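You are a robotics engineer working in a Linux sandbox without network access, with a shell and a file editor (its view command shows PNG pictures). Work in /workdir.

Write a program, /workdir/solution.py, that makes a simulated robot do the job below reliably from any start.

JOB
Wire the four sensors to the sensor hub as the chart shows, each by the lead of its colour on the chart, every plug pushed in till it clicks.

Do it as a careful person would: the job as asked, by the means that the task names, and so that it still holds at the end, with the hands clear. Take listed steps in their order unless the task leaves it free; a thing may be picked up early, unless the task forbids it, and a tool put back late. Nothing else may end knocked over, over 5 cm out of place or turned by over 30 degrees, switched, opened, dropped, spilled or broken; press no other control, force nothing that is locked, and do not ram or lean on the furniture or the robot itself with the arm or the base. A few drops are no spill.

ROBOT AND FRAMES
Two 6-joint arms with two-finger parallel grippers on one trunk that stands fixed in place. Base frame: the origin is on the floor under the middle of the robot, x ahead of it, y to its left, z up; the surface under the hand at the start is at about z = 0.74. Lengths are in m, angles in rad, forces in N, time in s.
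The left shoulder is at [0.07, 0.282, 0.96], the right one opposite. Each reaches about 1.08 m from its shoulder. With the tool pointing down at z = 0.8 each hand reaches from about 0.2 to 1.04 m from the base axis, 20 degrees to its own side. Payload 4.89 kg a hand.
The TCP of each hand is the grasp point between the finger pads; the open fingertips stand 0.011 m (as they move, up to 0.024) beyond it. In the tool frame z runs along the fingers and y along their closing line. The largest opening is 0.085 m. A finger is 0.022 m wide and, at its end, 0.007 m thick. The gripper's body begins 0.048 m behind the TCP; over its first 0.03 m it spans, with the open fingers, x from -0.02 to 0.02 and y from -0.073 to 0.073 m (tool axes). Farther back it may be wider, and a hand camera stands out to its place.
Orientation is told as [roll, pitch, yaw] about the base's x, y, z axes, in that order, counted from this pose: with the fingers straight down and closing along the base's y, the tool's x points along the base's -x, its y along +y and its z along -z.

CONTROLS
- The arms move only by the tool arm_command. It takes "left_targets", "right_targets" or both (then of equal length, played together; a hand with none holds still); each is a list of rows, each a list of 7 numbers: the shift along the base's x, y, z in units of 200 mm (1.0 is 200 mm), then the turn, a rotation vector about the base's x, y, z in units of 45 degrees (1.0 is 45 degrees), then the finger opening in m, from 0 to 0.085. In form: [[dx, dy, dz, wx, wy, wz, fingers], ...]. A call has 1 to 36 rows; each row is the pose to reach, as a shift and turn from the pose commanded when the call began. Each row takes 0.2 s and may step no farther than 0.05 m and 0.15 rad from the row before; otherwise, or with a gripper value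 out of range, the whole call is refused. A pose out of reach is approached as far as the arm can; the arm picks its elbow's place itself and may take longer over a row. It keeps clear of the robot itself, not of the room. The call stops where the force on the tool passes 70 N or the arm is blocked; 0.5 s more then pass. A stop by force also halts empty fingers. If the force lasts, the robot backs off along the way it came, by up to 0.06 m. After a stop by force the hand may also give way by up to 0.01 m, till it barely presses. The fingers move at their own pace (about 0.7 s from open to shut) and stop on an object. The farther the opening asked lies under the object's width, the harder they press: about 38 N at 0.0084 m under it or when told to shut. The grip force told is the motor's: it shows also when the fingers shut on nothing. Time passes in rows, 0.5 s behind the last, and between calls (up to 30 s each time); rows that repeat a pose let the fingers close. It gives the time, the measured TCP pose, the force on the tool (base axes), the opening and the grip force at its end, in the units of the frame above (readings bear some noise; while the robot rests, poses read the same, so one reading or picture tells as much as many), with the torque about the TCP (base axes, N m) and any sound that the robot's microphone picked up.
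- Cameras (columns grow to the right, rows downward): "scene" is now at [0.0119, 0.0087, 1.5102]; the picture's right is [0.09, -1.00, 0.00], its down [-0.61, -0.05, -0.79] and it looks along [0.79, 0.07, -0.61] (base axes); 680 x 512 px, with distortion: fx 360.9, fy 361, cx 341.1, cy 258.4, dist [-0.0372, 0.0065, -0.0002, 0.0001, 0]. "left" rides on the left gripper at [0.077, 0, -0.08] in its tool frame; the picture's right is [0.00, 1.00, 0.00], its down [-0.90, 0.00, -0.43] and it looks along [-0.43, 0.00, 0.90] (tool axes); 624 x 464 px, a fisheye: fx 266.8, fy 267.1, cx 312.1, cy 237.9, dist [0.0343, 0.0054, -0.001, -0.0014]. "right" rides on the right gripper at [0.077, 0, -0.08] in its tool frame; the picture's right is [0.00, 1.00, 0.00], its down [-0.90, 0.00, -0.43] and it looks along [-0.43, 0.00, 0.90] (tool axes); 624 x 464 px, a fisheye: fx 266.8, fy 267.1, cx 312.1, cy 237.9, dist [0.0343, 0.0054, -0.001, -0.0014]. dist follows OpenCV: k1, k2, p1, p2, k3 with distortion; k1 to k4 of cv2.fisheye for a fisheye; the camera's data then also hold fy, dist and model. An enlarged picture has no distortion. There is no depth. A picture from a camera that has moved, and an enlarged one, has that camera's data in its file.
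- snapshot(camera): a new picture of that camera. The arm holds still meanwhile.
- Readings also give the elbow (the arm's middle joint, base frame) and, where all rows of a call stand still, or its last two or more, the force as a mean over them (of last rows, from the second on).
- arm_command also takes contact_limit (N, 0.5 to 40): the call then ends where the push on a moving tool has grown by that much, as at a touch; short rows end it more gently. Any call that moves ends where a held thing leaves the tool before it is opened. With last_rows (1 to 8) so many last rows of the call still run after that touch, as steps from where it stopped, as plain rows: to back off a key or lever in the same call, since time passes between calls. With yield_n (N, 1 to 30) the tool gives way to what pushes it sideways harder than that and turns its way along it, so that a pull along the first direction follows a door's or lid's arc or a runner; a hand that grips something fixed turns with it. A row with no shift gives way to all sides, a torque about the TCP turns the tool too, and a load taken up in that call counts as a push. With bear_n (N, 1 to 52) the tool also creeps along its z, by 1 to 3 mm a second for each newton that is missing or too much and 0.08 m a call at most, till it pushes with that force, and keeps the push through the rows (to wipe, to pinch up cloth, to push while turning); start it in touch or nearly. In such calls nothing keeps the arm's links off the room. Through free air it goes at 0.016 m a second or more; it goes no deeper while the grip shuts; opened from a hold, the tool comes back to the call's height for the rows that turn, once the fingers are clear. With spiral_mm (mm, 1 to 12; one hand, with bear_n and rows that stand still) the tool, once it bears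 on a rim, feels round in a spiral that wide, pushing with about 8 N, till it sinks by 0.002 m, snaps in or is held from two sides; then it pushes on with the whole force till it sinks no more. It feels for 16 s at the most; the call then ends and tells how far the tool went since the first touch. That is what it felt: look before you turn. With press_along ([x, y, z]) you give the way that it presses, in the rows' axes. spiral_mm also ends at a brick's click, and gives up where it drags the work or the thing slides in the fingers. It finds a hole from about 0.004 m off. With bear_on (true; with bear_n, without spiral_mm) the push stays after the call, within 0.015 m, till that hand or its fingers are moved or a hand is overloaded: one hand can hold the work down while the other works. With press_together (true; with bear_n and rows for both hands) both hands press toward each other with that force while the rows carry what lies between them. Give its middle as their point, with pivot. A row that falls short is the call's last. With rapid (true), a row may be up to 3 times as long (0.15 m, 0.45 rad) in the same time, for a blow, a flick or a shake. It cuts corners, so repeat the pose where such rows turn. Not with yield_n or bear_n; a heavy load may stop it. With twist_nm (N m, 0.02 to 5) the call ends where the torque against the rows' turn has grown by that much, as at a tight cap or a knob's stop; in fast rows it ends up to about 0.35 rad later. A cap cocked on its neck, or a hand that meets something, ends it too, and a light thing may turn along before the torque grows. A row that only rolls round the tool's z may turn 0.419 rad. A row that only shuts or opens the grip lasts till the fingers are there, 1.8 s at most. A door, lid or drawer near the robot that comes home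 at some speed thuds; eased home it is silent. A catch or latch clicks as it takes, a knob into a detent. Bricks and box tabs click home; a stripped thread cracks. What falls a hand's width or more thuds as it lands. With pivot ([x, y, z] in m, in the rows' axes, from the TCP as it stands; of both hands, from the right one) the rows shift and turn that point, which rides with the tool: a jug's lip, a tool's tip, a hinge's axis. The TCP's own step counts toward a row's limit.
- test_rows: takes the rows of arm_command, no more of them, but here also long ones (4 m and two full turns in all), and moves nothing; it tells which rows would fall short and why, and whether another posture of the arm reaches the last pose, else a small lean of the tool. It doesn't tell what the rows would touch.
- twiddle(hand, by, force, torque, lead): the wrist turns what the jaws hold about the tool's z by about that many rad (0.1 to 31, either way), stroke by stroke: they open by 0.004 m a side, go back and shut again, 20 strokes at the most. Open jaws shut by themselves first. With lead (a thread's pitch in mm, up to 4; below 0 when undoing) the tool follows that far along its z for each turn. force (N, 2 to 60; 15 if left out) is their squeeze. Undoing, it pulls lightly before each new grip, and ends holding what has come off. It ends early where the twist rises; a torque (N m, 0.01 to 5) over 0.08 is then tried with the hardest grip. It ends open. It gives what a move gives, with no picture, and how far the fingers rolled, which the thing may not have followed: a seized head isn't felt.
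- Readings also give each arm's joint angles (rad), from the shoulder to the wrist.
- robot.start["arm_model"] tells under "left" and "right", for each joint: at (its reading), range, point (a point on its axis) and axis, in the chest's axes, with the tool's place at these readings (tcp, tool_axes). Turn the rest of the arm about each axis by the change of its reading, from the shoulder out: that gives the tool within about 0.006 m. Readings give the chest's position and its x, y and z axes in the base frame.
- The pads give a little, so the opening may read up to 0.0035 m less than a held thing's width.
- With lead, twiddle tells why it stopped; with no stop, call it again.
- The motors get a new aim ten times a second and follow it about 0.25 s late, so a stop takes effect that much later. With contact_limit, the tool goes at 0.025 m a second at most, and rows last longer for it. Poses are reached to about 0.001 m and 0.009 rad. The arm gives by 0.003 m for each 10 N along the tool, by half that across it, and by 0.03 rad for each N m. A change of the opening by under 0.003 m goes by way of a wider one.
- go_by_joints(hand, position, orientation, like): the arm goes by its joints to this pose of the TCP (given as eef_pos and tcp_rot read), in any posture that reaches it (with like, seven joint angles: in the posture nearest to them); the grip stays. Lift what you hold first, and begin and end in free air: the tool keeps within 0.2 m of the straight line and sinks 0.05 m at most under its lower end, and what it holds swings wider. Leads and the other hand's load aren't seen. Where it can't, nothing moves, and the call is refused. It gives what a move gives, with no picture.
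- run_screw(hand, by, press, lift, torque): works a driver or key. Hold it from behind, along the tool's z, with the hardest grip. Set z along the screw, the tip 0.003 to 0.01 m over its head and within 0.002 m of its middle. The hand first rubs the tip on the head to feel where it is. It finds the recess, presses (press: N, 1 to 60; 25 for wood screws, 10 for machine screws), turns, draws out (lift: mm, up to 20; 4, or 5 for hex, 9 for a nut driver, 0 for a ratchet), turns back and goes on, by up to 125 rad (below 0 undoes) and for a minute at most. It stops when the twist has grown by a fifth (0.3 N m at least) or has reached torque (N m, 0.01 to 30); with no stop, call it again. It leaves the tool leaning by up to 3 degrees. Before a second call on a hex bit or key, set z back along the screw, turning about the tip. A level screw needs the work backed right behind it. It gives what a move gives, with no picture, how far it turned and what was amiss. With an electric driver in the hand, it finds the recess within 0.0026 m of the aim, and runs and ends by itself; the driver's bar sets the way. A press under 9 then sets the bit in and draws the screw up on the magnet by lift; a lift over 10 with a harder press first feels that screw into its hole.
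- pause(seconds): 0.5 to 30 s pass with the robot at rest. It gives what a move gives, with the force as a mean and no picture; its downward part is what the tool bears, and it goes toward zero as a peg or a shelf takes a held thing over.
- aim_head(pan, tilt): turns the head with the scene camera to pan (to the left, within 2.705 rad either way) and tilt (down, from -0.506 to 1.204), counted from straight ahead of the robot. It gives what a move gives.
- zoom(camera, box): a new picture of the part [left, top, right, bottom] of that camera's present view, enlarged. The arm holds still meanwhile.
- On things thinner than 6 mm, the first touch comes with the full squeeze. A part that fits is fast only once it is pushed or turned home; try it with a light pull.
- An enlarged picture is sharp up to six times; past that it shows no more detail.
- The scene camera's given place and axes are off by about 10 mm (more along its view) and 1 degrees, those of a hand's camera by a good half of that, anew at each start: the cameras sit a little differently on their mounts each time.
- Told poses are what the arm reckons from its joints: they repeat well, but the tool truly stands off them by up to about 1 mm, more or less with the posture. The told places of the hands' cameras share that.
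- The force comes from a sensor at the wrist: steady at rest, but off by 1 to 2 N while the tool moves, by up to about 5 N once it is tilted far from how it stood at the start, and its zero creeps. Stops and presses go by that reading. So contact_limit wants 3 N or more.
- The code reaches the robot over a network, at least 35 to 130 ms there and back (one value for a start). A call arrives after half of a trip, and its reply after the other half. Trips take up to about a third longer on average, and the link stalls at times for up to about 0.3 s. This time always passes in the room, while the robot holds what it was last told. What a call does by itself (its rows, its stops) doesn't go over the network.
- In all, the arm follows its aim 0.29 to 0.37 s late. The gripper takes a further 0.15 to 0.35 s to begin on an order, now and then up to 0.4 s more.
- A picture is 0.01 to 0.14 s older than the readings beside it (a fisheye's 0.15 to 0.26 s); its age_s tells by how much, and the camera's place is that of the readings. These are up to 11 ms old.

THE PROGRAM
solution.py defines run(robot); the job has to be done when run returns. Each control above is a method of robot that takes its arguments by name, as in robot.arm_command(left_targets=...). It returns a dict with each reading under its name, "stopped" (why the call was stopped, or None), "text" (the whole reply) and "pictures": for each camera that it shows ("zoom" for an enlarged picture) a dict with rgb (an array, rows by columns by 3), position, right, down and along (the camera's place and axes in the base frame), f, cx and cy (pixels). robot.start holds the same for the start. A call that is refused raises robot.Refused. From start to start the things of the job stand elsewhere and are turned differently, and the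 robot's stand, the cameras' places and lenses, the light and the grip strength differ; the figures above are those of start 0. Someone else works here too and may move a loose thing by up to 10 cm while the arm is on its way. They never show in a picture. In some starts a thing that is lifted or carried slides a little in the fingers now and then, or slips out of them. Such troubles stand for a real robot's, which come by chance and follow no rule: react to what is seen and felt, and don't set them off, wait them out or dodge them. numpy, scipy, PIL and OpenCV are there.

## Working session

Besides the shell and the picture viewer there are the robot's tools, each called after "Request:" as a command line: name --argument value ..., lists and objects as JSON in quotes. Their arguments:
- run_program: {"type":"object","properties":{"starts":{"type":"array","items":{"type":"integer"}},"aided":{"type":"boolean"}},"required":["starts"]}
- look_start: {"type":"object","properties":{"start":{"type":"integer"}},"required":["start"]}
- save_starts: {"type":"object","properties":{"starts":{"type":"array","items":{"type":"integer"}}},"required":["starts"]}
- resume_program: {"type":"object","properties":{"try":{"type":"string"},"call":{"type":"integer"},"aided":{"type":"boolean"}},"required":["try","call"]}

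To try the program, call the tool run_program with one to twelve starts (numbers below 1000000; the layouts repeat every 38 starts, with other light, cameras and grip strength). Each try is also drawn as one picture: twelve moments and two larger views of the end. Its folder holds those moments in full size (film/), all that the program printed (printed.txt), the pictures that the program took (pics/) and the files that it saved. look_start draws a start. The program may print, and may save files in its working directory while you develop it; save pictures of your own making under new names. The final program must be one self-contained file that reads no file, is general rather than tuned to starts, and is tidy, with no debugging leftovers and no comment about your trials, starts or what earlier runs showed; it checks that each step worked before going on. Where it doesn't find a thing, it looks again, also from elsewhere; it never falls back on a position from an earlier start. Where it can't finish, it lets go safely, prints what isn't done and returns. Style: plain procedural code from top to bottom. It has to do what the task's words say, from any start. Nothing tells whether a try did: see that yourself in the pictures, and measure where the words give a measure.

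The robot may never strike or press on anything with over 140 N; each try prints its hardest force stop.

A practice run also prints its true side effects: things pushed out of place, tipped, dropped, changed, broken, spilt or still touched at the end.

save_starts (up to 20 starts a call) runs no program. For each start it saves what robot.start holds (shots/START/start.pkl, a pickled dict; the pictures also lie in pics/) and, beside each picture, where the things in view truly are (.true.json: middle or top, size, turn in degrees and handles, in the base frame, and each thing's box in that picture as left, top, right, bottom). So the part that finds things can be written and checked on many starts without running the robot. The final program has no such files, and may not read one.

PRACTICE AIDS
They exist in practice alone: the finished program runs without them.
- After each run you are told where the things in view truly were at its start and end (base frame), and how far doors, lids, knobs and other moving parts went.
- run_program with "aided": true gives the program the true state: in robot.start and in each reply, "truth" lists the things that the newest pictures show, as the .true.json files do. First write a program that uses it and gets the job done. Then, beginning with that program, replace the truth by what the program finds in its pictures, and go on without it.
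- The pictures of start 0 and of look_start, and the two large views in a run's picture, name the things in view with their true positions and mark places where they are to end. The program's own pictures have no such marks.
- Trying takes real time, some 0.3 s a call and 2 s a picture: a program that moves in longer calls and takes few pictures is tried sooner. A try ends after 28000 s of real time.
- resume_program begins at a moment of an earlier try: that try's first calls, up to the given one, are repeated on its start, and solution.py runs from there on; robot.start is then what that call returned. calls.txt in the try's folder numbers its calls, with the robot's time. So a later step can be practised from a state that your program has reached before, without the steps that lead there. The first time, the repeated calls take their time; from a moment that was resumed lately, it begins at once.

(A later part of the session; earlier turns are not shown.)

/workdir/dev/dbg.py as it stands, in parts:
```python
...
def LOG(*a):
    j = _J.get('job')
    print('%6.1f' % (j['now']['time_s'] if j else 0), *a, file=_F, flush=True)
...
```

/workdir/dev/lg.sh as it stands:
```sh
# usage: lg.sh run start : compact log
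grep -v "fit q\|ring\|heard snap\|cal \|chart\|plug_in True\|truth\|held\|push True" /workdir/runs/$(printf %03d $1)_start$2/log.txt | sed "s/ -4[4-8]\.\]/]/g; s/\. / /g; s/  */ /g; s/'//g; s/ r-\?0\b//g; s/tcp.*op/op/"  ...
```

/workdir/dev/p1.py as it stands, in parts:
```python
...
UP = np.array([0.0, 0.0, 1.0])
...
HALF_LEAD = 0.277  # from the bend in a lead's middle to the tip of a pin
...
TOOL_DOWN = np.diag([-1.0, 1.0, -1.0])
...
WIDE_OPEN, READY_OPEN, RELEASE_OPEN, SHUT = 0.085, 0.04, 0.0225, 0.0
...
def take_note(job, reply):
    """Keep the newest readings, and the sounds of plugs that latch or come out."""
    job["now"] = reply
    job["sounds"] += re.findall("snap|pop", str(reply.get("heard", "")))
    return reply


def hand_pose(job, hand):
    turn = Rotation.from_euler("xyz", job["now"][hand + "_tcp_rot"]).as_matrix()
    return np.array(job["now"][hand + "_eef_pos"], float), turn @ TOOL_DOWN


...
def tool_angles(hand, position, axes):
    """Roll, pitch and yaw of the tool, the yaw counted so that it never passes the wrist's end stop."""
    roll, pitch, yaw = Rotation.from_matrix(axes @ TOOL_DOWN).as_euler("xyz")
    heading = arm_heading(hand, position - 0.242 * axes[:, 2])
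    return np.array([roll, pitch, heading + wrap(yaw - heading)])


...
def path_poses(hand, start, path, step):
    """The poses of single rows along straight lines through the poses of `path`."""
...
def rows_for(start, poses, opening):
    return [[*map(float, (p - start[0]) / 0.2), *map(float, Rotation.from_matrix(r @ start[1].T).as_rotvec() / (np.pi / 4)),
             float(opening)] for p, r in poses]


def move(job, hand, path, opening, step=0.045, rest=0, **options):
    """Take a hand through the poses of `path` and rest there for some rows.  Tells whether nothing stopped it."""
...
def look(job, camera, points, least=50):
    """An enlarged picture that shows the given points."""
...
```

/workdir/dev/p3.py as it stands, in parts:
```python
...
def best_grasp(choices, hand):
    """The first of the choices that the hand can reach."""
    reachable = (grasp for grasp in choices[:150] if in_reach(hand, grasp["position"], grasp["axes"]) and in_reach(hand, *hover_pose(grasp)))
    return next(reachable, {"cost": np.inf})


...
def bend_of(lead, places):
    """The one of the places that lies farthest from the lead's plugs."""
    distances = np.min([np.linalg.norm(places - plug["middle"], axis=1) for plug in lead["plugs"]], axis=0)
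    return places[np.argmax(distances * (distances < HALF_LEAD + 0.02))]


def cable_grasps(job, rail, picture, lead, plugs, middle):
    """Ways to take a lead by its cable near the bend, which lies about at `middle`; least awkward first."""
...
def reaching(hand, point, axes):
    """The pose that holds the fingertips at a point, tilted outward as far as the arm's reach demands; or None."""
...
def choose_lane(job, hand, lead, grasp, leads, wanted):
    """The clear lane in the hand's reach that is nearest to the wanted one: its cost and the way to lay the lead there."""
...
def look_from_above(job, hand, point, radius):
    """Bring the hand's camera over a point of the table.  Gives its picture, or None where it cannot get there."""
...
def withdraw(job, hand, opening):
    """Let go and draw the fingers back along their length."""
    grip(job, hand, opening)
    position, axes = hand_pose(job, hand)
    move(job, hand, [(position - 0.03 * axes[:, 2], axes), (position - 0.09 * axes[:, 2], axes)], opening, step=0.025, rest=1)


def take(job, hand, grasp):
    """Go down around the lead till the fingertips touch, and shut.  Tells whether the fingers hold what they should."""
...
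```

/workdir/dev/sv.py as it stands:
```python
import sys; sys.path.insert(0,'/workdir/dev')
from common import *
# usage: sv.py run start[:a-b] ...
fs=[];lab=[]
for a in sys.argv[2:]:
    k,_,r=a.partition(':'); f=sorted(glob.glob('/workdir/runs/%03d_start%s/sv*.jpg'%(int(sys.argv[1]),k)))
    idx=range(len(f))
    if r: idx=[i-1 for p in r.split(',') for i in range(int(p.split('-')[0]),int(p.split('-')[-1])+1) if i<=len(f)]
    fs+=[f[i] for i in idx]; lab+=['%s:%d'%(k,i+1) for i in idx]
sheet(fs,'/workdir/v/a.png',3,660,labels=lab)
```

Request:
run_program --starts '[0,1,2,3,24,33]'

```text
start 0: the program ran to its end; ended at 734 s after 391 calls; force stops 0; side effects: none; picture: runs/011_start0/film.png
truly, at the start (base frame, m): yellow lead middle [0.647, -0.268, 0.743]; yellow plug middle [0.61, -0.117, 0.748], turned 24.0 degrees; yellow plug middle [0.658, -0.129, 0.748], turned 6.0 degrees; green lead middle [0.638, 0.184, 0.743]; green plug middle [0.621, 0.03, 0.748], turned 179.0 degrees; green plug middle [0.667, 0.046, 0.748], turned 3.0 degrees; red lead middle [0.739, -0.173, 0.743]; red plug middle [0.671, -0.033, 0.748], turned 19.0 degrees; red plug middle [0.72, -0.034, 0.748], turned 19.0 degrees; blue lead middle [0.7, 0.28, 0.743]; blue plug middle [0.725, 0.126, 0.748], turned -166.0 degrees; blue plug middle [0.763, 0.155, 0.748], turned 18.0 degrees
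truly, at the end (base frame, m): yellow lead middle [0.587, -0.38, 0.739]; yellow plug middle [0.75, -0.372, 0.748], turned -100.0 degrees; yellow plug middle [0.708, -0.442, 0.748], turned -97.0 degrees; green lead middle [0.638, 0.184, 0.743]; green plug middle [0.621, 0.03, 0.748], turned 179.0 degrees; green plug middle [0.667, 0.046, 0.748], turned 3.0 degrees; red lead middle [0.709, -0.56, 0.743]; red plug middle [0.853, -0.475, 0.748], turned -62.0 degrees; red plug middle [0.847, -0.588, 0.748], turned 95.0 degrees; blue lead middle [0.7, 0.28, 0.743]; blue plug middle [0.725, 0.126, 0.748], turned -166.0 degrees; blue plug middle [0.763, 0.155, 0.748], turned 18.0 degrees
solution.py:1295: RuntimeWarning: invalid value encountered in arccos
  _wrap('choose_lane', lambda r, job, h, *a: LOG('  lane', h, '%.2f' % r[0], r[1] and (_r(r[1][-1][0]).round(), 'tilt %.1f' % np.arccos(-r[1][0][1][2, 2]))))
Not done: the red lead is not plugged into hub 2.
Not done: the red lead is not plugged into heat probe.
Not done: the yellow lead is not plugged into hub 3.
Not done: the yellow lead is not plugged into feed eye.
Not done: the green lead is not plugged into hub 5.
Not done: the green lead is not plugged into mark sensor.
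Not done: the blue lead is not plugged into hub 6.
Not done: the blue lead is not plugged into chain encoder.
seated 0 steps 23 carries 24 moves 11 pushes 0 t 734 draw carry@137 draw carry@193 draw carry@248 draw carry@304 draw carry@361 draw carry@417 draw carry@474 draw carry@529 draw carry@584 draw carry@640 draw carry@698

start 1: the program ran to its end; ended at 770 s after 390 calls; force stops 0; side effects: none; picture: runs/011_start1/film.png
truly, at the start (base frame, m): yellow lead middle [0.625, -0.046, 0.728]; yellow plug middle [0.651, 0.105, 0.748], turned -22.0 degrees; yellow plug middle [0.691, 0.072, 0.748], turned -22.0 degrees; green lead middle [0.664, 0.422, 0.743]; green plug middle [0.688, 0.268, 0.748], turned -163.0 degrees; green plug middle [0.727, 0.297, 0.748], turned -164.0 degrees; red lead middle [0.811, -0.133, 0.743]; red plug middle [0.777, 0.019, 0.748], turned 5.0 degrees; red plug middle [0.824, 0.007, 0.748], turned 5.0 degrees; blue lead middle [0.763, 0.334, 0.743]; blue plug middle [0.751, 0.179, 0.748], turned -176.0 degrees; blue plug middle [0.796, 0.198, 0.748], turned 4.0 degrees
truly, at the end (base frame, m): yellow lead middle [0.747, -0.198, 0.745]; yellow plug middle [0.726, -0.397, 0.748], turned 169.0 degrees; yellow plug middle [0.842, -0.254, 0.748], turned 10.0 degrees; green lead middle [0.664, 0.422, 0.743]; green plug middle [0.688, 0.268, 0.748], turned -163.0 degrees; green plug middle [0.727, 0.297, 0.748], turned -164.0 degrees; red lead middle [0.759, -0.453, 0.743]; red plug middle [0.904, -0.384, 0.748], turned -70.0 degrees; red plug middle [0.888, -0.426, 0.748], turned 113.0 degrees; blue lead middle [0.763, 0.334, 0.743]; blue plug middle [0.751, 0.179, 0.748], turned -176.0 degrees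; blue plug middle [0.796, 0.198, 0.748], turned 4.0 degrees
solution.py:1295: RuntimeWarning: invalid value encountered in arccos
  _wrap('choose_lane', lambda r, job, h, *a: LOG('  lane', h, '%.2f' % r[0], r[1] and (_r(r[1][-1][0]).round(), 'tilt %.1f' % np.arccos(-r[1][0][1][2, 2]))))
Not done: the red lead is not plugged into hub 2.
Not done: the red lead is not plugged into heat probe.
Not done: the yellow lead is not plugged into hub 3.
Not done: the yellow lead is not plugged into feed eye.
Not done: the green lead is not plugged into hub 5.
Not done: the green lead is not plugged into mark sensor.
Not done: the blue lead is not plugged into hub 6.
Not done: the blue lead is not plugged into chain encoder.
seated 0 steps 23 carries 24 moves 12 pushes 0 t 770 draw carry@108 draw carry@168 draw carry@228 draw carry@291 draw carry@353 draw carry@412 draw carry@472 draw carry@529 draw carry@586 draw carry@647 draw carry@706 draw carry@766

start 2: the program ran to its end; ended at 380 s after 195 calls; force stops 0; side effects: sl red a on the floor; sl red b on the floor; picture: runs/011_start2/film.png
truly, at the start (base frame, m): yellow lead middle [0.679, -0.224, 0.743]; yellow plug middle [0.699, -0.069, 0.748], turned 3.0 degrees; yellow plug middle [0.739, -0.097, 0.748], turned -16.0 degrees; green lead middle [0.619, 0.206, 0.722]; green plug middle [0.654, 0.059, 0.748], turned -156.0 degrees; green plug middle [0.691, 0.095, 0.748], turned -151.0 degrees; red lead middle [0.806, -0.116, 0.743]; red plug middle [0.784, 0.035, 0.748], turned -175.0 degrees; red plug middle [0.831, 0.025, 0.748], turned 7.0 degrees; blue lead middle [0.827, 0.248, 0.743]; blue plug middle [0.789, 0.11, 0.748], turned 153.0 degrees; blue plug middle [0.837, 0.103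, 0.748], turned -26.0 degrees
truly, at the end (base frame, m): yellow lead middle [0.726, 0.209, 0.765]; yellow plug middle [0.849, 0.36, 0.794], turned -120.0 degrees; yellow plug middle [0.85, 0.068, 0.793], turned -101.0 degrees; green lead middle [0.764, 0.622, 0.743]; green plug middle [0.928, 0.607, 0.748], turned -91.0 degrees; green plug middle [0.888, 0.662, 0.748], turned 85.0 degrees; red lead middle [0.99, -0.733, 0.003]; red plug middle [0.803, -0.735, 0.008], turned 89.0 degrees; red plug middle [0.999, -0.554, 0.008], turned 13.0 degrees; blue lead middle [0.716, -0.163, 0.766]; blue plug middle [0.849, -0.26, 0.794], turned -27.0 degrees; blue plug middle [0.849, -0.039, 0.793], turned 48.0 degrees
Not done: the red lead is not plugged into hub 2.
Not done: the red lead is not plugged into heat probe.
Not done: the green lead is not plugged into hub 5.
Not done: the green lead is not plugged into mark sensor.
seated 4 steps 10 carries 6 moves 1 pushes 4 t 380 draw carry@241

start 3: the program ran to its end; ended at 554 s after 293 calls; force stops 0; side effects: none; picture: runs/011_start3/film.png
truly, at the start (base frame, m): yellow lead middle [0.641, -0.153, 0.744]; yellow plug middle [0.621, 0.001, 0.748], turned -20.0 degrees; yellow plug middle [0.671, -0.016, 0.748], turned -165.0 degrees; green lead middle [0.656, 0.297, 0.744]; green plug middle [0.615, 0.147, 0.748], turned 174.0 degrees; green plug middle [0.661, 0.157, 0.748], turned 176.0 degrees; red lead middle [0.638, -0.073, 0.743]; red plug middle [0.661, 0.081, 0.748], turned -10.0 degrees; red plug middle [0.701, 0.053, 0.748], turned 161.0 degrees; blue lead middle [0.694, 0.302, 0.745]; blue plug middle [0.747, 0.161, 0.748], turned 22.0 degrees; blue plug middle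 [0.784, 0.188, 0.748], turned 33.0 degrees
truly, at the end (base frame, m): yellow lead middle [0.707, -0.465, 0.743]; yellow plug middle [0.855, -0.39, 0.748], turned -76.0 degrees; yellow plug middle [0.845, -0.505, 0.748], turned 91.0 degrees; green lead middle [0.555, -0.198, 0.728]; green plug middle [0.698, -0.217, 0.748], turned -81.0 degrees; green plug middle [0.696, -0.158, 0.748], turned -83.0 degrees; red lead middle [0.586, -0.316, 0.738]; red plug middle [0.744, -0.283, 0.748], turned -85.0 degrees; red plug middle [0.717, -0.333, 0.748], turned 99.0 degrees; blue lead middle [0.698, 0.31, 0.745]; blue plug middle [0.771, 0.176, 0.748], turned -151.0 degrees; blue plug middle [0.787, 0.205, 0.749], turned 8.0 degrees
solution.py:1295: RuntimeWarning: invalid value encountered in arccos
  _wrap('choose_lane', lambda r, job, h, *a: LOG('  lane', h, '%.2f' % r[0], r[1] and (_r(r[1][-1][0]).round(), 'tilt %.1f' % np.arccos(-r[1][0][1][2, 2]))))
Not done: the red lead is not plugged into hub 2.
Not done: the red lead is not plugged into heat probe.
Not done: the yellow lead is not plugged into hub 3.
Not done: the yellow lead is not plugged into feed eye.
Not done: the green lead is not plugged into hub 5.
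Not done: the green lead is not plugged into mark sensor.
Not done: the blue lead is not plugged into hub 6.
Not done: the blue lead is not plugged into chain encoder.
seated 0 steps 23 carries 24 moves 5 pushes 0 t 554 draw carry@146 draw carry@206 draw carry@304 draw carry@367 draw carry@428 carry@473 carry@482 carry@489 carry@497 carry@505 carry@513 carry@521 carry@528 carry@536 carry@543 carry@551

start 24: the program ran to its end; ended at 503 s after 263 calls; force stops 0; side effects: none; picture: runs/011_start24/film.png
truly, at the start (base frame, m): yellow lead middle [0.706, -0.425, 0.743]; yellow plug middle [0.661, -0.275, 0.748], turned 7.0 degrees; yellow plug middle [0.735, -0.283, 0.748], turned 178.0 degrees; green lead middle [0.628, -0.006, 0.733]; green plug middle [0.675, -0.153, 0.748], turned -151.0 degrees; green plug middle [0.708, -0.118, 0.748], turned -151.0 degrees; red lead middle [0.739, -0.312, 0.744]; red plug middle [0.766, -0.159, 0.748], turned -18.0 degrees; red plug middle [0.804, -0.188, 0.748], turned -17.0 degrees; blue lead middle [0.785, 0.148, 0.743]; blue plug middle [0.76, -0.006, 0.748], turned 179.0 degrees; blue plug middle [0.806, 0.009, 0.748], turned -1.0 degrees
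truly, at the end (base frame, m): yellow lead middle [0.726, 0.061, 0.764]; yellow plug middle [0.85, 0.21, 0.793], turned -90.0 degrees; yellow plug middle [0.85, -0.082, 0.793], turned 89.0 degrees; green lead middle [0.739, -0.033, 0.77]; green plug middle [0.85, 0.095, 0.793], turned -64.0 degrees; green plug middle [0.85, -0.154, 0.793], turned 90.0 degrees; red lead middle [0.719, -0.176, 0.766]; red plug middle [0.85, -0.046, 0.793], turned 95.0 degrees; red plug middle [0.85, -0.295, 0.793], turned -104.0 degrees; blue lead middle [0.715, -0.294, 0.766]; blue plug middle [0.849, -0.41, 0.794], turned 67.0 degrees; blue plug middle [0.849, -0.19, 0.793], turned 76.0 degrees
seated 8 steps 14 carries 6 moves 1 pushes 8 t 503 draw carry@142

start 33: the program ran to its end; ended at 774 s after 392 calls; force stops 0; side effects: none; picture: runs/011_start33/film.png
truly, at the start (base frame, m): yellow lead middle [0.629, -0.196, 0.745]; yellow plug middle [0.611, -0.047, 0.749], turned -3.0 degrees; yellow plug middle [0.655, -0.061, 0.748], turned 166.0 degrees; green lead middle [0.667, 0.29, 0.743]; green plug middle [0.636, 0.137, 0.748], turned 177.0 degrees; green plug middle [0.683, 0.151, 0.748], turned 177.0 degrees; red lead middle [0.72, -0.187, 0.743]; red plug middle [0.754, -0.034, 0.748], turned 145.0 degrees; red plug middle [0.785, -0.066, 0.748], turned -17.0 degrees; blue lead middle [0.708, 0.172, 0.743]; blue plug middle [0.695, 0.016, 0.748], turned -154.0 degrees; blue plug middle [0.729, 0.05, 0.748], turned 26.0 degrees
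truly, at the end (base frame, m): yellow lead middle [0.592, -0.316, 0.744]; yellow plug middle [0.75, -0.36, 0.748], turned -92.0 degrees; yellow plug middle [0.722, -0.273, 0.748], turned -93.0 degrees; green lead middle [0.667, 0.29, 0.743]; green plug middle [0.636, 0.137, 0.748], turned 177.0 degrees; green plug middle [0.683, 0.151, 0.748], turned 177.0 degrees; red lead middle [0.706, -0.553, 0.743]; red plug middle [0.832, -0.426, 0.748], turned -53.0 degrees; red plug middle [0.848, -0.598, 0.748], turned 93.0 degrees; blue lead middle [0.708, 0.172, 0.743]; blue plug middle [0.695, 0.016, 0.748], turned -154.0 degrees; blue plug middle [0.729, 0.05, 0.748], turned 26.0 degrees
solution.py:1295: RuntimeWarning: invalid value encountered in arccos
  _wrap('choose_lane', lambda r, job, h, *a: LOG('  lane', h, '%.2f' % r[0], r[1] and (_r(r[1][-1][0]).round(), 'tilt %.1f' % np.arccos(-r[1][0][1][2, 2]))))
Not done: the red lead is not plugged into hub 2.
Not done: the red lead is not plugged into heat probe.
Not done: the yellow lead is not plugged into hub 3.
Not done: the yellow lead is not plugged into feed eye.
Not done: the green lead is not plugged into hub 5.
Not done: the green lead is not plugged into mark sensor.
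Not done: the blue lead is not plugged into hub 6.
Not done: the blue lead is not plugged into chain encoder.
seated 0 steps 23 carries 24 moves 11 pushes 0 t 774 draw carry@141 draw carry@199 draw carry@259 draw carry@318 draw carry@377 draw carry@436 draw carry@497 draw carry@557 draw carry@615 draw carry@673 draw carry@736
```

```bash
cd /workdir && python dev/sv.py 11 0:2-4 2:2-3,5,7,10 24:2-8 && sh dev/lg.sh 11 0 | sed -n 1,24p
```

```text
 46.3 under {}
 46.3 SURVEY 1 seated 0 | red [-142 -37 ] h107; red [-93 -38.] h107; yellow [-203 -121 ] h95; yellow [-156 -132 ] h95; green [-147 51 ] h-88; green [-193 36 ] h-88; blue 
 46.3 carry red to -0.56
 46.3 lane left 0.64 (array([-431., -41., -20.]), tilt 0.3)
 46.3 lane right 0.00 (array([-209., -559., -23.]), tilt 0.1)
 51.7 cable [ -47 -282 -52.] (array([ -42., -277., -52.]), array([ -48., -277., -52.]), move c0.25 t-277 w18 lean-0 roll0 h10, off 6)
 51.7 lane right 0.00 (array([-209., -559., -23.]), tilt 0.1)
 59.0 take True short 1.9 op 3.6
 78.6 carried True right
 82.2 under {}
 82.2 SURVEY 2 seated 0 | red [ 39 -472 ] h13; red [ 30 -589 ] h5; yellow [-203 -121 ] h95; yellow [-156 -132 ] h95; green [-147 52 ] h-88; green [-193 36 ] h-88; blue [-
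 82.2 carry yellow to -0.56
 82.2 lane right 0.19 (array([-321., -379., -23.]), tilt 0.0)
 87.2 cable [-159 -382 -52.] (array([-169., -377., -52.]), array([-169., -374., -52.]), move c0.18 t-277 w18 lean-0 roll0 h-20, off 3)
 87.2 lane right 0.19 (array([-321., -379., -23.]), tilt 0.0)
 94.0 take True short 1.7 op 3.6
 112.6 carried True right
 116.7 under {}
 116.7 SURVEY 3 seated 0 | red [ 30 -590 ] h5; red [ 39 -472 ] h13; yellow [-109 -318 ] h32; yellow [ -68 -344 ] h2; green [-147 51 ] h-88; green [-193 36 ] h-88; blue [-
 116.7 carry yellow to -0.56
 116.7 lane right 0.32 (array([-425., -239., -21.]), tilt 0.0)
 121.2 cable [-337 -393 -52.] (array([-326., -403., -52.]), array([-233., -397., -52.]), move c2.38 t-277 w18 lean-0 roll0 h25, off 93)
 128.1 take True short 1.6 op 3.6
 136.6 laid at [-130.1 -467.1 -26.4]
```

View /workdir/v/a.png

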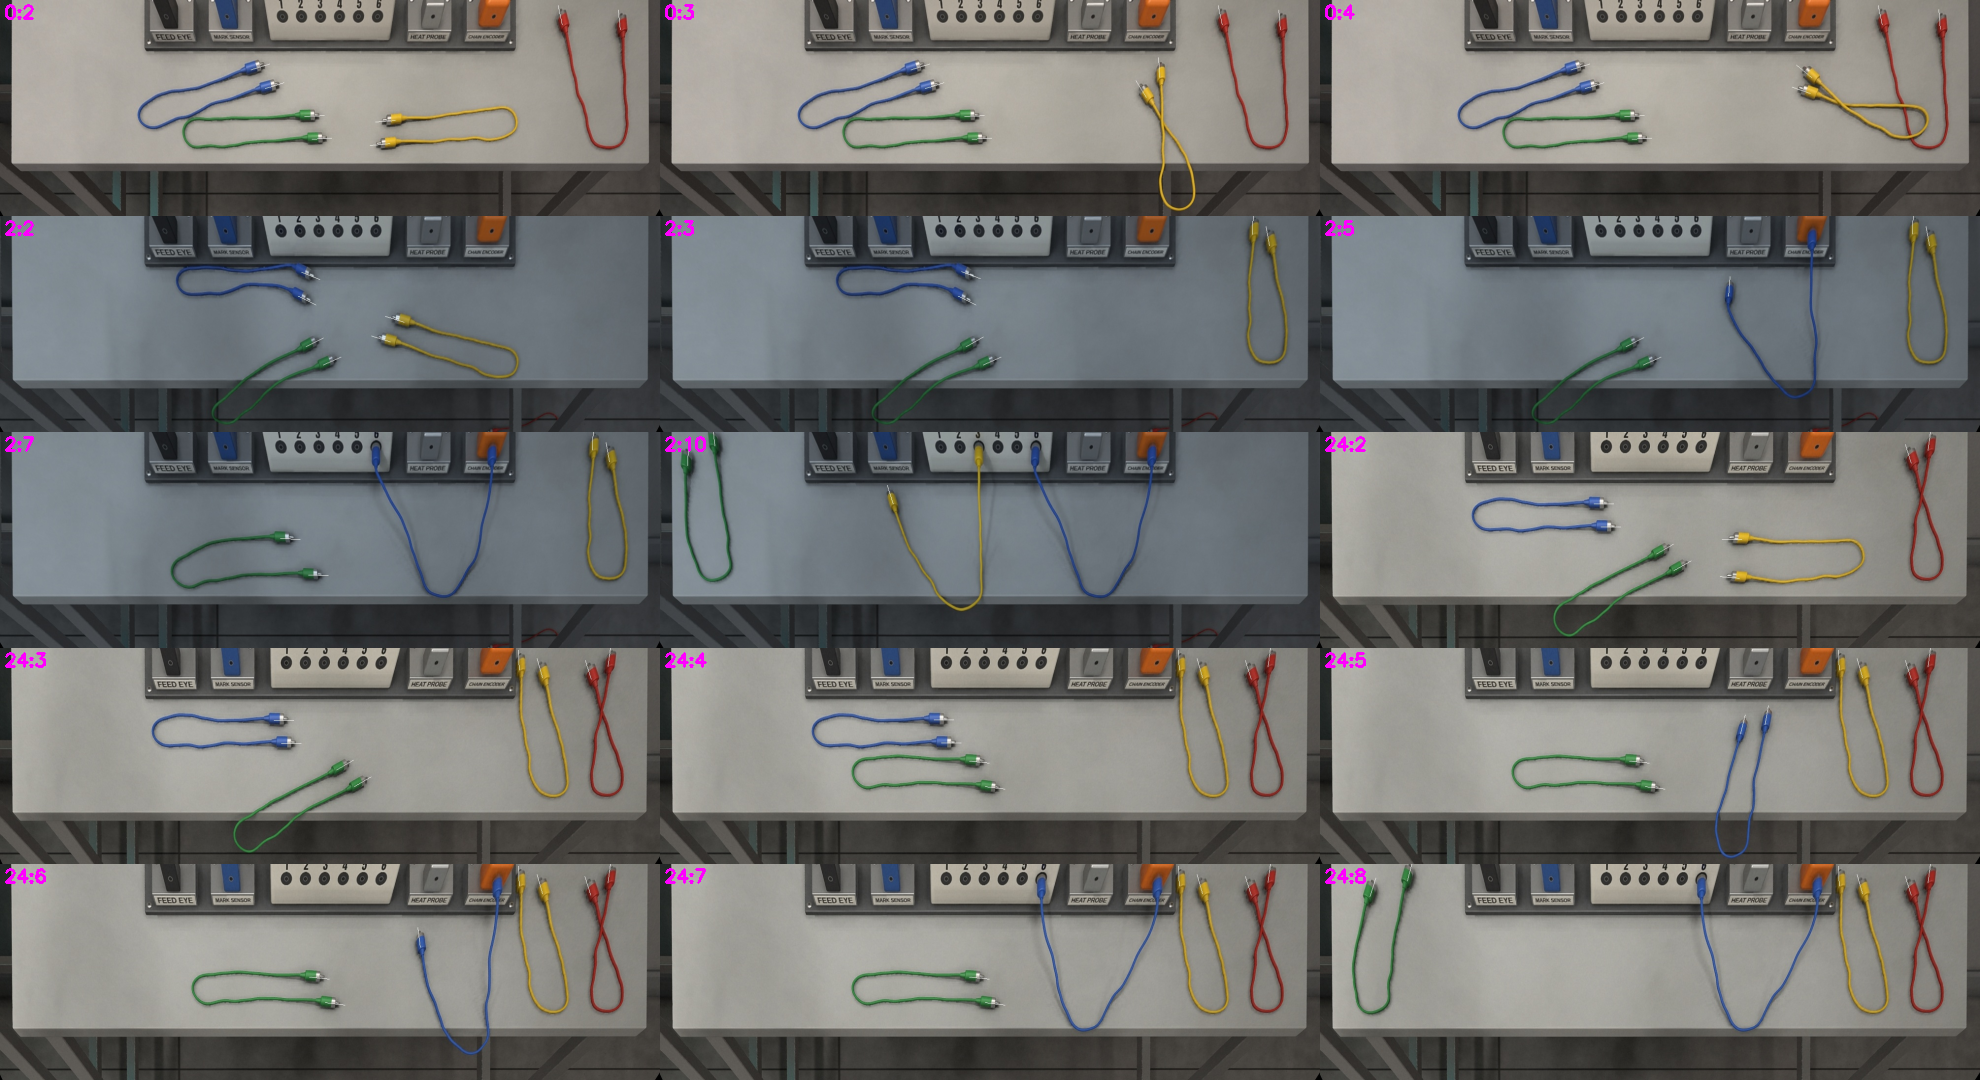

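```bash
cd /workdir && cat runs/011_start2/calls.txt | sed -n 20,45p | cut -c1-150; sh dev/lg.sh 11 2 | sed -n 3,12p; grep -h "heard" runs/011_start*/log.txt | grep -v snap | head
```

```text
20 32.7 s zoom
21 35.4 s arm_command
22 35.5 s zoom
23 38.2 s arm_command
24 38.3 s zoom
25 41.2 s arm_command
26 41.3 s zoom
27 44.2 s arm_command
28 44.3 s zoom
29 49.1 s arm_command
30 49.3 s zoom
31 49.4 s zoom
32 49.6 s zoom
33 55.6 s arm_command
34 55.7 s zoom
35 58.4 s arm_command
36 60.5 s arm_command
37 61.5 s arm_command
38 63.0 s arm_command
39 68.6 s arm_command
40 72.9 s arm_command
41 78.5 s arm_command
42 80.0 s arm_command
43 81.4 s arm_command
44 83.3 s arm_command
45 87.3 s arm_command
 49.1 carry red to -0.56
 49.1 lane right 0.00 (array([-207., -560., -23.]), tilt 0.3)
 55.6 cable [ -69 -278 -52.] (array([ -73., -276., -52.]), array([ -76., -273., -52.]), move c0.18 t-277 w18 lean-0 roll0 h-20, off 4)
 55.6 lane right 0.00 (array([-207., -560., -23.]), tilt 0.3)
 63.0 take True short 0.6 op 4.0
 83.3 heard thud
 83.3 carried True right
 87.3 heard thud
 87.3 under {}
 87.3 SURVEY 2 seated 0 | yellow [-166 -123 ] h73; yellow [-126 -151 ] h73; green [-213 14 ] h-67; green [-177 49 ] h-62; blue [-24 57.] h-113; blue [-73 64.] h-118
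  83.3    heard thud
  87.3    heard thud
```

```bash
cd /workdir && cat > dev/x1.py <<'E'


def glide(job, hand, path, step):
    start = hand_pose(job, hand)
    poses = [start] * 8 + path_poses(hand, start, list(path), step) + [path[-1]] * 8
    values = np.array([np.r_[p, tool_angles(hand, p, r)] for p, r in poses])
    kernel = np.convolve(np.ones(5), np.ones(5)) / 25
    values = np.array([np.convolve(column, kernel, "valid") for column in values.T]).T
    values = values[np.unique(np.r_[np.arange(len(values)), -1 % len(values)])]
    poses = [(v[:3], Rotation.from_euler("xyz", v[3:]).as_matrix() @ TOOL_DOWN) for v in values]
    LOG('glide rows', len(poses))
    for first in range(0, len(poses), 36):
        part = poses[first:first + 36]
        reply = take_note(job, job["robot"].arm_command(**{hand + "_targets": rows_for(start, part, SHUT)}))
        start = part[-1]
_S = []
def film(job, hand, n, tag):
    p = hand_pose(job, hand)[0]
    for k in range(n):
        pic = look(job, 'scene', [p + [0.12, 0.14, 0.03], p + [0.12, -0.14, 0.03], p + [-0.05, 0.14, -0.36], p + [-0.05, -0.14, -0.36]])
        im = np.ascontiguousarray(cv2.resize(pic['rgb'], (220, 220))[..., ::-1]); cv2.putText(im, tag + str(k), (3, 15), 0, 0.5, (255, 0, 255), 1); _S.append(im)
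def carry_lead(job, hand, lead, leads, lane):
    rail = job["rail"][hand]
    plugs = [plug for other in leads.values() for plug in other["plugs"]]
    bend = bend_of(lead, lead["places"])
    picture = look_from_above(job, hand, bend, 0.13)
    grasp = best_grasp(cable_grasps(job, rail, picture, lead, plugs, bend) if picture else [], hand)
    along = np.mean([plug["middle"] for plug in lead["plugs"]], axis=0) - grasp["bend"]
    way_down = choose_lane(job, hand, lead, grasp, leads, lane * 0.9)[1]
    toward = along * [0.6, 0.6, 0]
    height = 1.1 * (HALF_LEAD + grasp["offset"])
    way_up = [reaching(hand, grasp["point"] + (1 - np.cos(a)) * toward + height * np.sin(a) * UP, grasp["axes"]) for a in (0.3, 0.7, 1.1, 1.57)]
    take(job, hand, grasp)
    move(job, hand, way_up + way_down[:1], SHUT, step=0.025, rest=6)
    film(job, hand, 8, 'a')
    take_note(job, job['robot'].pause(seconds=5.0))
    film(job, hand, 8, 'b')
    for k in range(1, len(way_down)):
        move(job, hand, way_down[k:k + 1], SHUT, step=0.018, rest=1)
        film(job, hand, 1, 'd%d' % k)
    withdraw(job, hand, grasp["opening"])
    film(job, hand, 2, 'e')
    cv2.imwrite('swing.jpg', np.vstack([np.hstack(_S[k:k + 8]) for k in range(0, 24, 8)]))
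    return True
MOST_STEPS = 1
E
cat dev/p1.py dev/p2.py dev/p3.py dev/dbg.py dev/x1.py > solution.py
```

```text
(no output)
```

Request:
run_program --starts '[2]'

```text
start 2: the program ran to its end; ended at 100 s after 74 calls; force stops 0; side effects: none; picture: runs/012_start2/film.png
truly, at the start (base frame, m): yellow lead middle [0.679, -0.224, 0.743]; yellow plug middle [0.699, -0.069, 0.748], turned 3.0 degrees; yellow plug middle [0.739, -0.097, 0.748], turned -16.0 degrees; green lead middle [0.619, 0.206, 0.722]; green plug middle [0.654, 0.059, 0.748], turned -156.0 degrees; green plug middle [0.691, 0.095, 0.748], turned -151.0 degrees; red lead middle [0.806, -0.116, 0.743]; red plug middle [0.784, 0.035, 0.748], turned -175.0 degrees; red plug middle [0.831, 0.025, 0.748], turned 7.0 degrees; blue lead middle [0.827, 0.248, 0.743]; blue plug middle [0.789, 0.11, 0.748], turned 153.0 degrees; blue plug middle [0.837, 0.103, 0.748], turned -26.0 degrees
truly, at the end (base frame, m): yellow lead middle [0.679, -0.224, 0.743]; yellow plug middle [0.699, -0.069, 0.748], turned 3.0 degrees; yellow plug middle [0.739, -0.097, 0.748], turned -16.0 degrees; green lead middle [0.619, 0.206, 0.722]; green plug middle [0.654, 0.059, 0.748], turned -156.0 degrees; green plug middle [0.691, 0.095, 0.748], turned -151.0 degrees; red lead middle [0.76, -0.458, 0.743]; red plug middle [0.911, -0.406, 0.748], turned -82.0 degrees; red plug middle [0.9, -0.502, 0.748], turned 97.0 degrees; blue lead middle [0.827, 0.248, 0.743]; blue plug middle [0.789, 0.11, 0.748], turned 153.0 degrees; blue plug middle [0.837, 0.103, 0.748], turned -26.0 degrees
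Not done: the red lead is not plugged into hub 2.
Not done: the red lead is not plugged into heat probe.
Not done: the yellow lead is not plugged into hub 3.
Not done: the yellow lead is not plugged into feed eye.
Not done: the green lead is not plugged into hub 5.
Not done: the green lead is not plugged into mark sensor.
Not done: the blue lead is not plugged into hub 6.
Not done: the blue lead is not plugged into chain encoder.
seated 0 steps 0 carries 0 moves 0 pushes 0 t 100
```

View /workdir/runs/012_start2/swing.jpg

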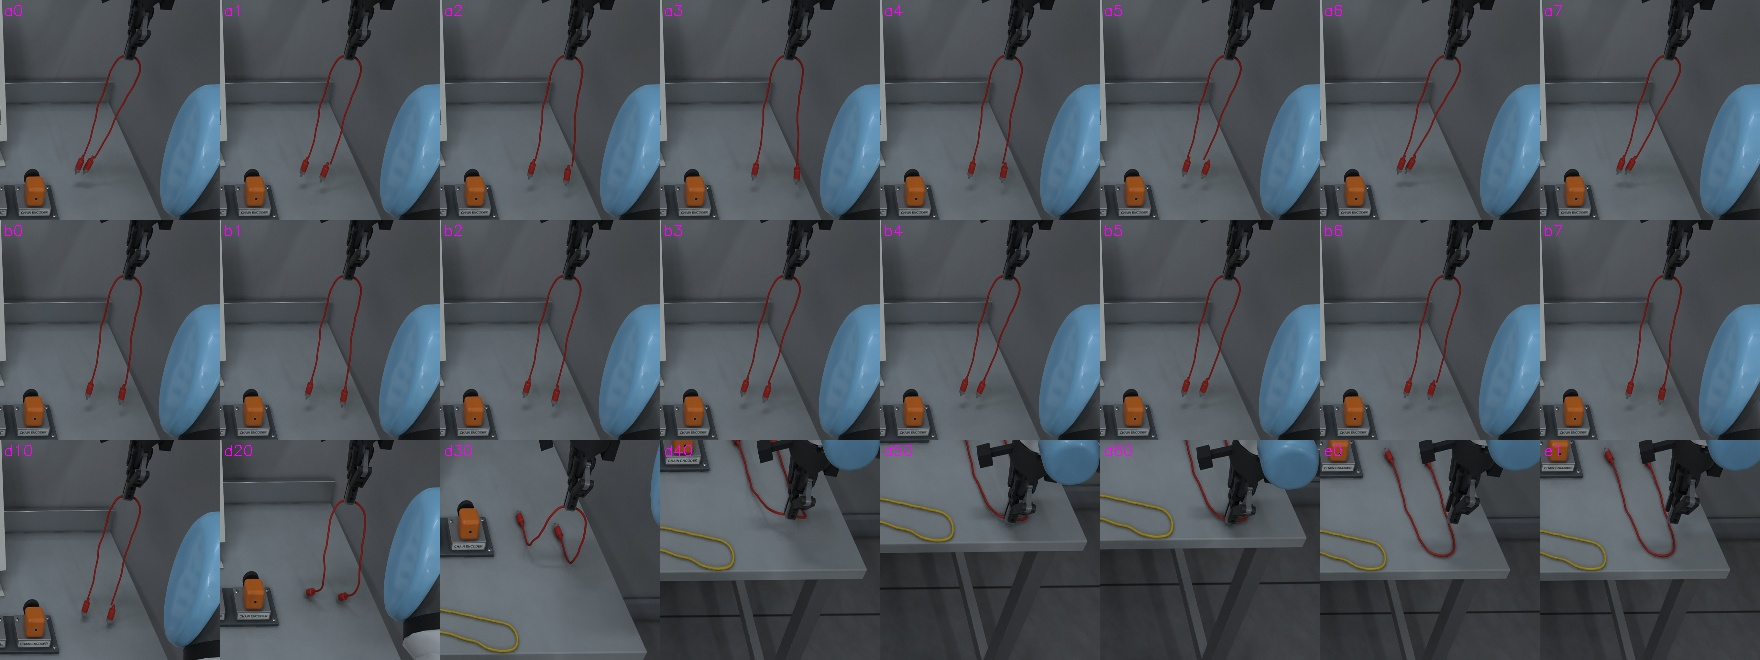

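```bash
cd /workdir && python dev/sv.py 11 3:2,3,12,13,14,15 1:2,3,4 33:2,3 24:12 && sh dev/lg.sh 11 3 | grep -A12 "SURVEY 1[23] " | head -30
```

```text
 406.1 SURVEY 12 seated 0 | red [-100 -433 ] h8; red [ -70 -378 ] h-2; yellow [ 29 -605 ] h0; yellow [ 40 -491 ] h13; green [ -91 -214 ] h5; green [ -59 -315 ] h0; blue [
 406.1 carry green to -0.56
 406.1 lane left 0.28 (array([-420., -280., -20.]), tilt 0.6)
 406.1 lane right 0.28 (array([-420., -280., -21.]), tilt nan)
 411.2 cable [-329 -303 -52.] (array([-324., -301., -53.]), array([-234., -328., -53.]), move c2.51 t-277 w18 lean-0 roll0 h5, off 94)
 418.2 take True short 1.5 op 3.6
 427.7 laid at [-130.3 -398.1 -26.9]
 427.7 carried False right
 431.4 under {red: [green]}
 431.4 SURVEY 13 seated 0 | red [-100 -434 ] h8; red [ -70 -380 ] h-2; yellow [ 29 -605 ] h0; yellow [ 39 -491 ] h13; green [-103 -224 ] h62; green [ -42 -250 ] h53; blue
 431.4 carry green to -0.56
 431.4 lane left 0.28 (array([-428., -280., -20.]), tilt 0.6)
 431.4 lane right 0.28 (array([-324., -280., -24.]), tilt 0.0)
 436.5 cable [-190 -463 -52.] (array([-191., -461., -53.]), array([-215., -431., -53.]), move c1.05 t-277 w18 lean-0 roll0 h100, off 38)
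 436.5 lane right 0.28 (array([-357., -280., -23.]), tilt 0.0)
 446.0 take True short 1.6 op 3.3
 465.5 carried True right
 468.3 under {}
 468.3 SURVEY 14 seated 0 | red [-100 -433 ] h8; red [ -73 -383 ] h5; yellow [ 29 -605 ] h0; yellow [ 39 -491 ] h13; green [-121 -259 ] h5; green [-120 -318 ] h8; blue [-
 468.3 carry green to -0.56
 473.3 cable [-350 -320 -52.] []
 473.3 carried False right
```

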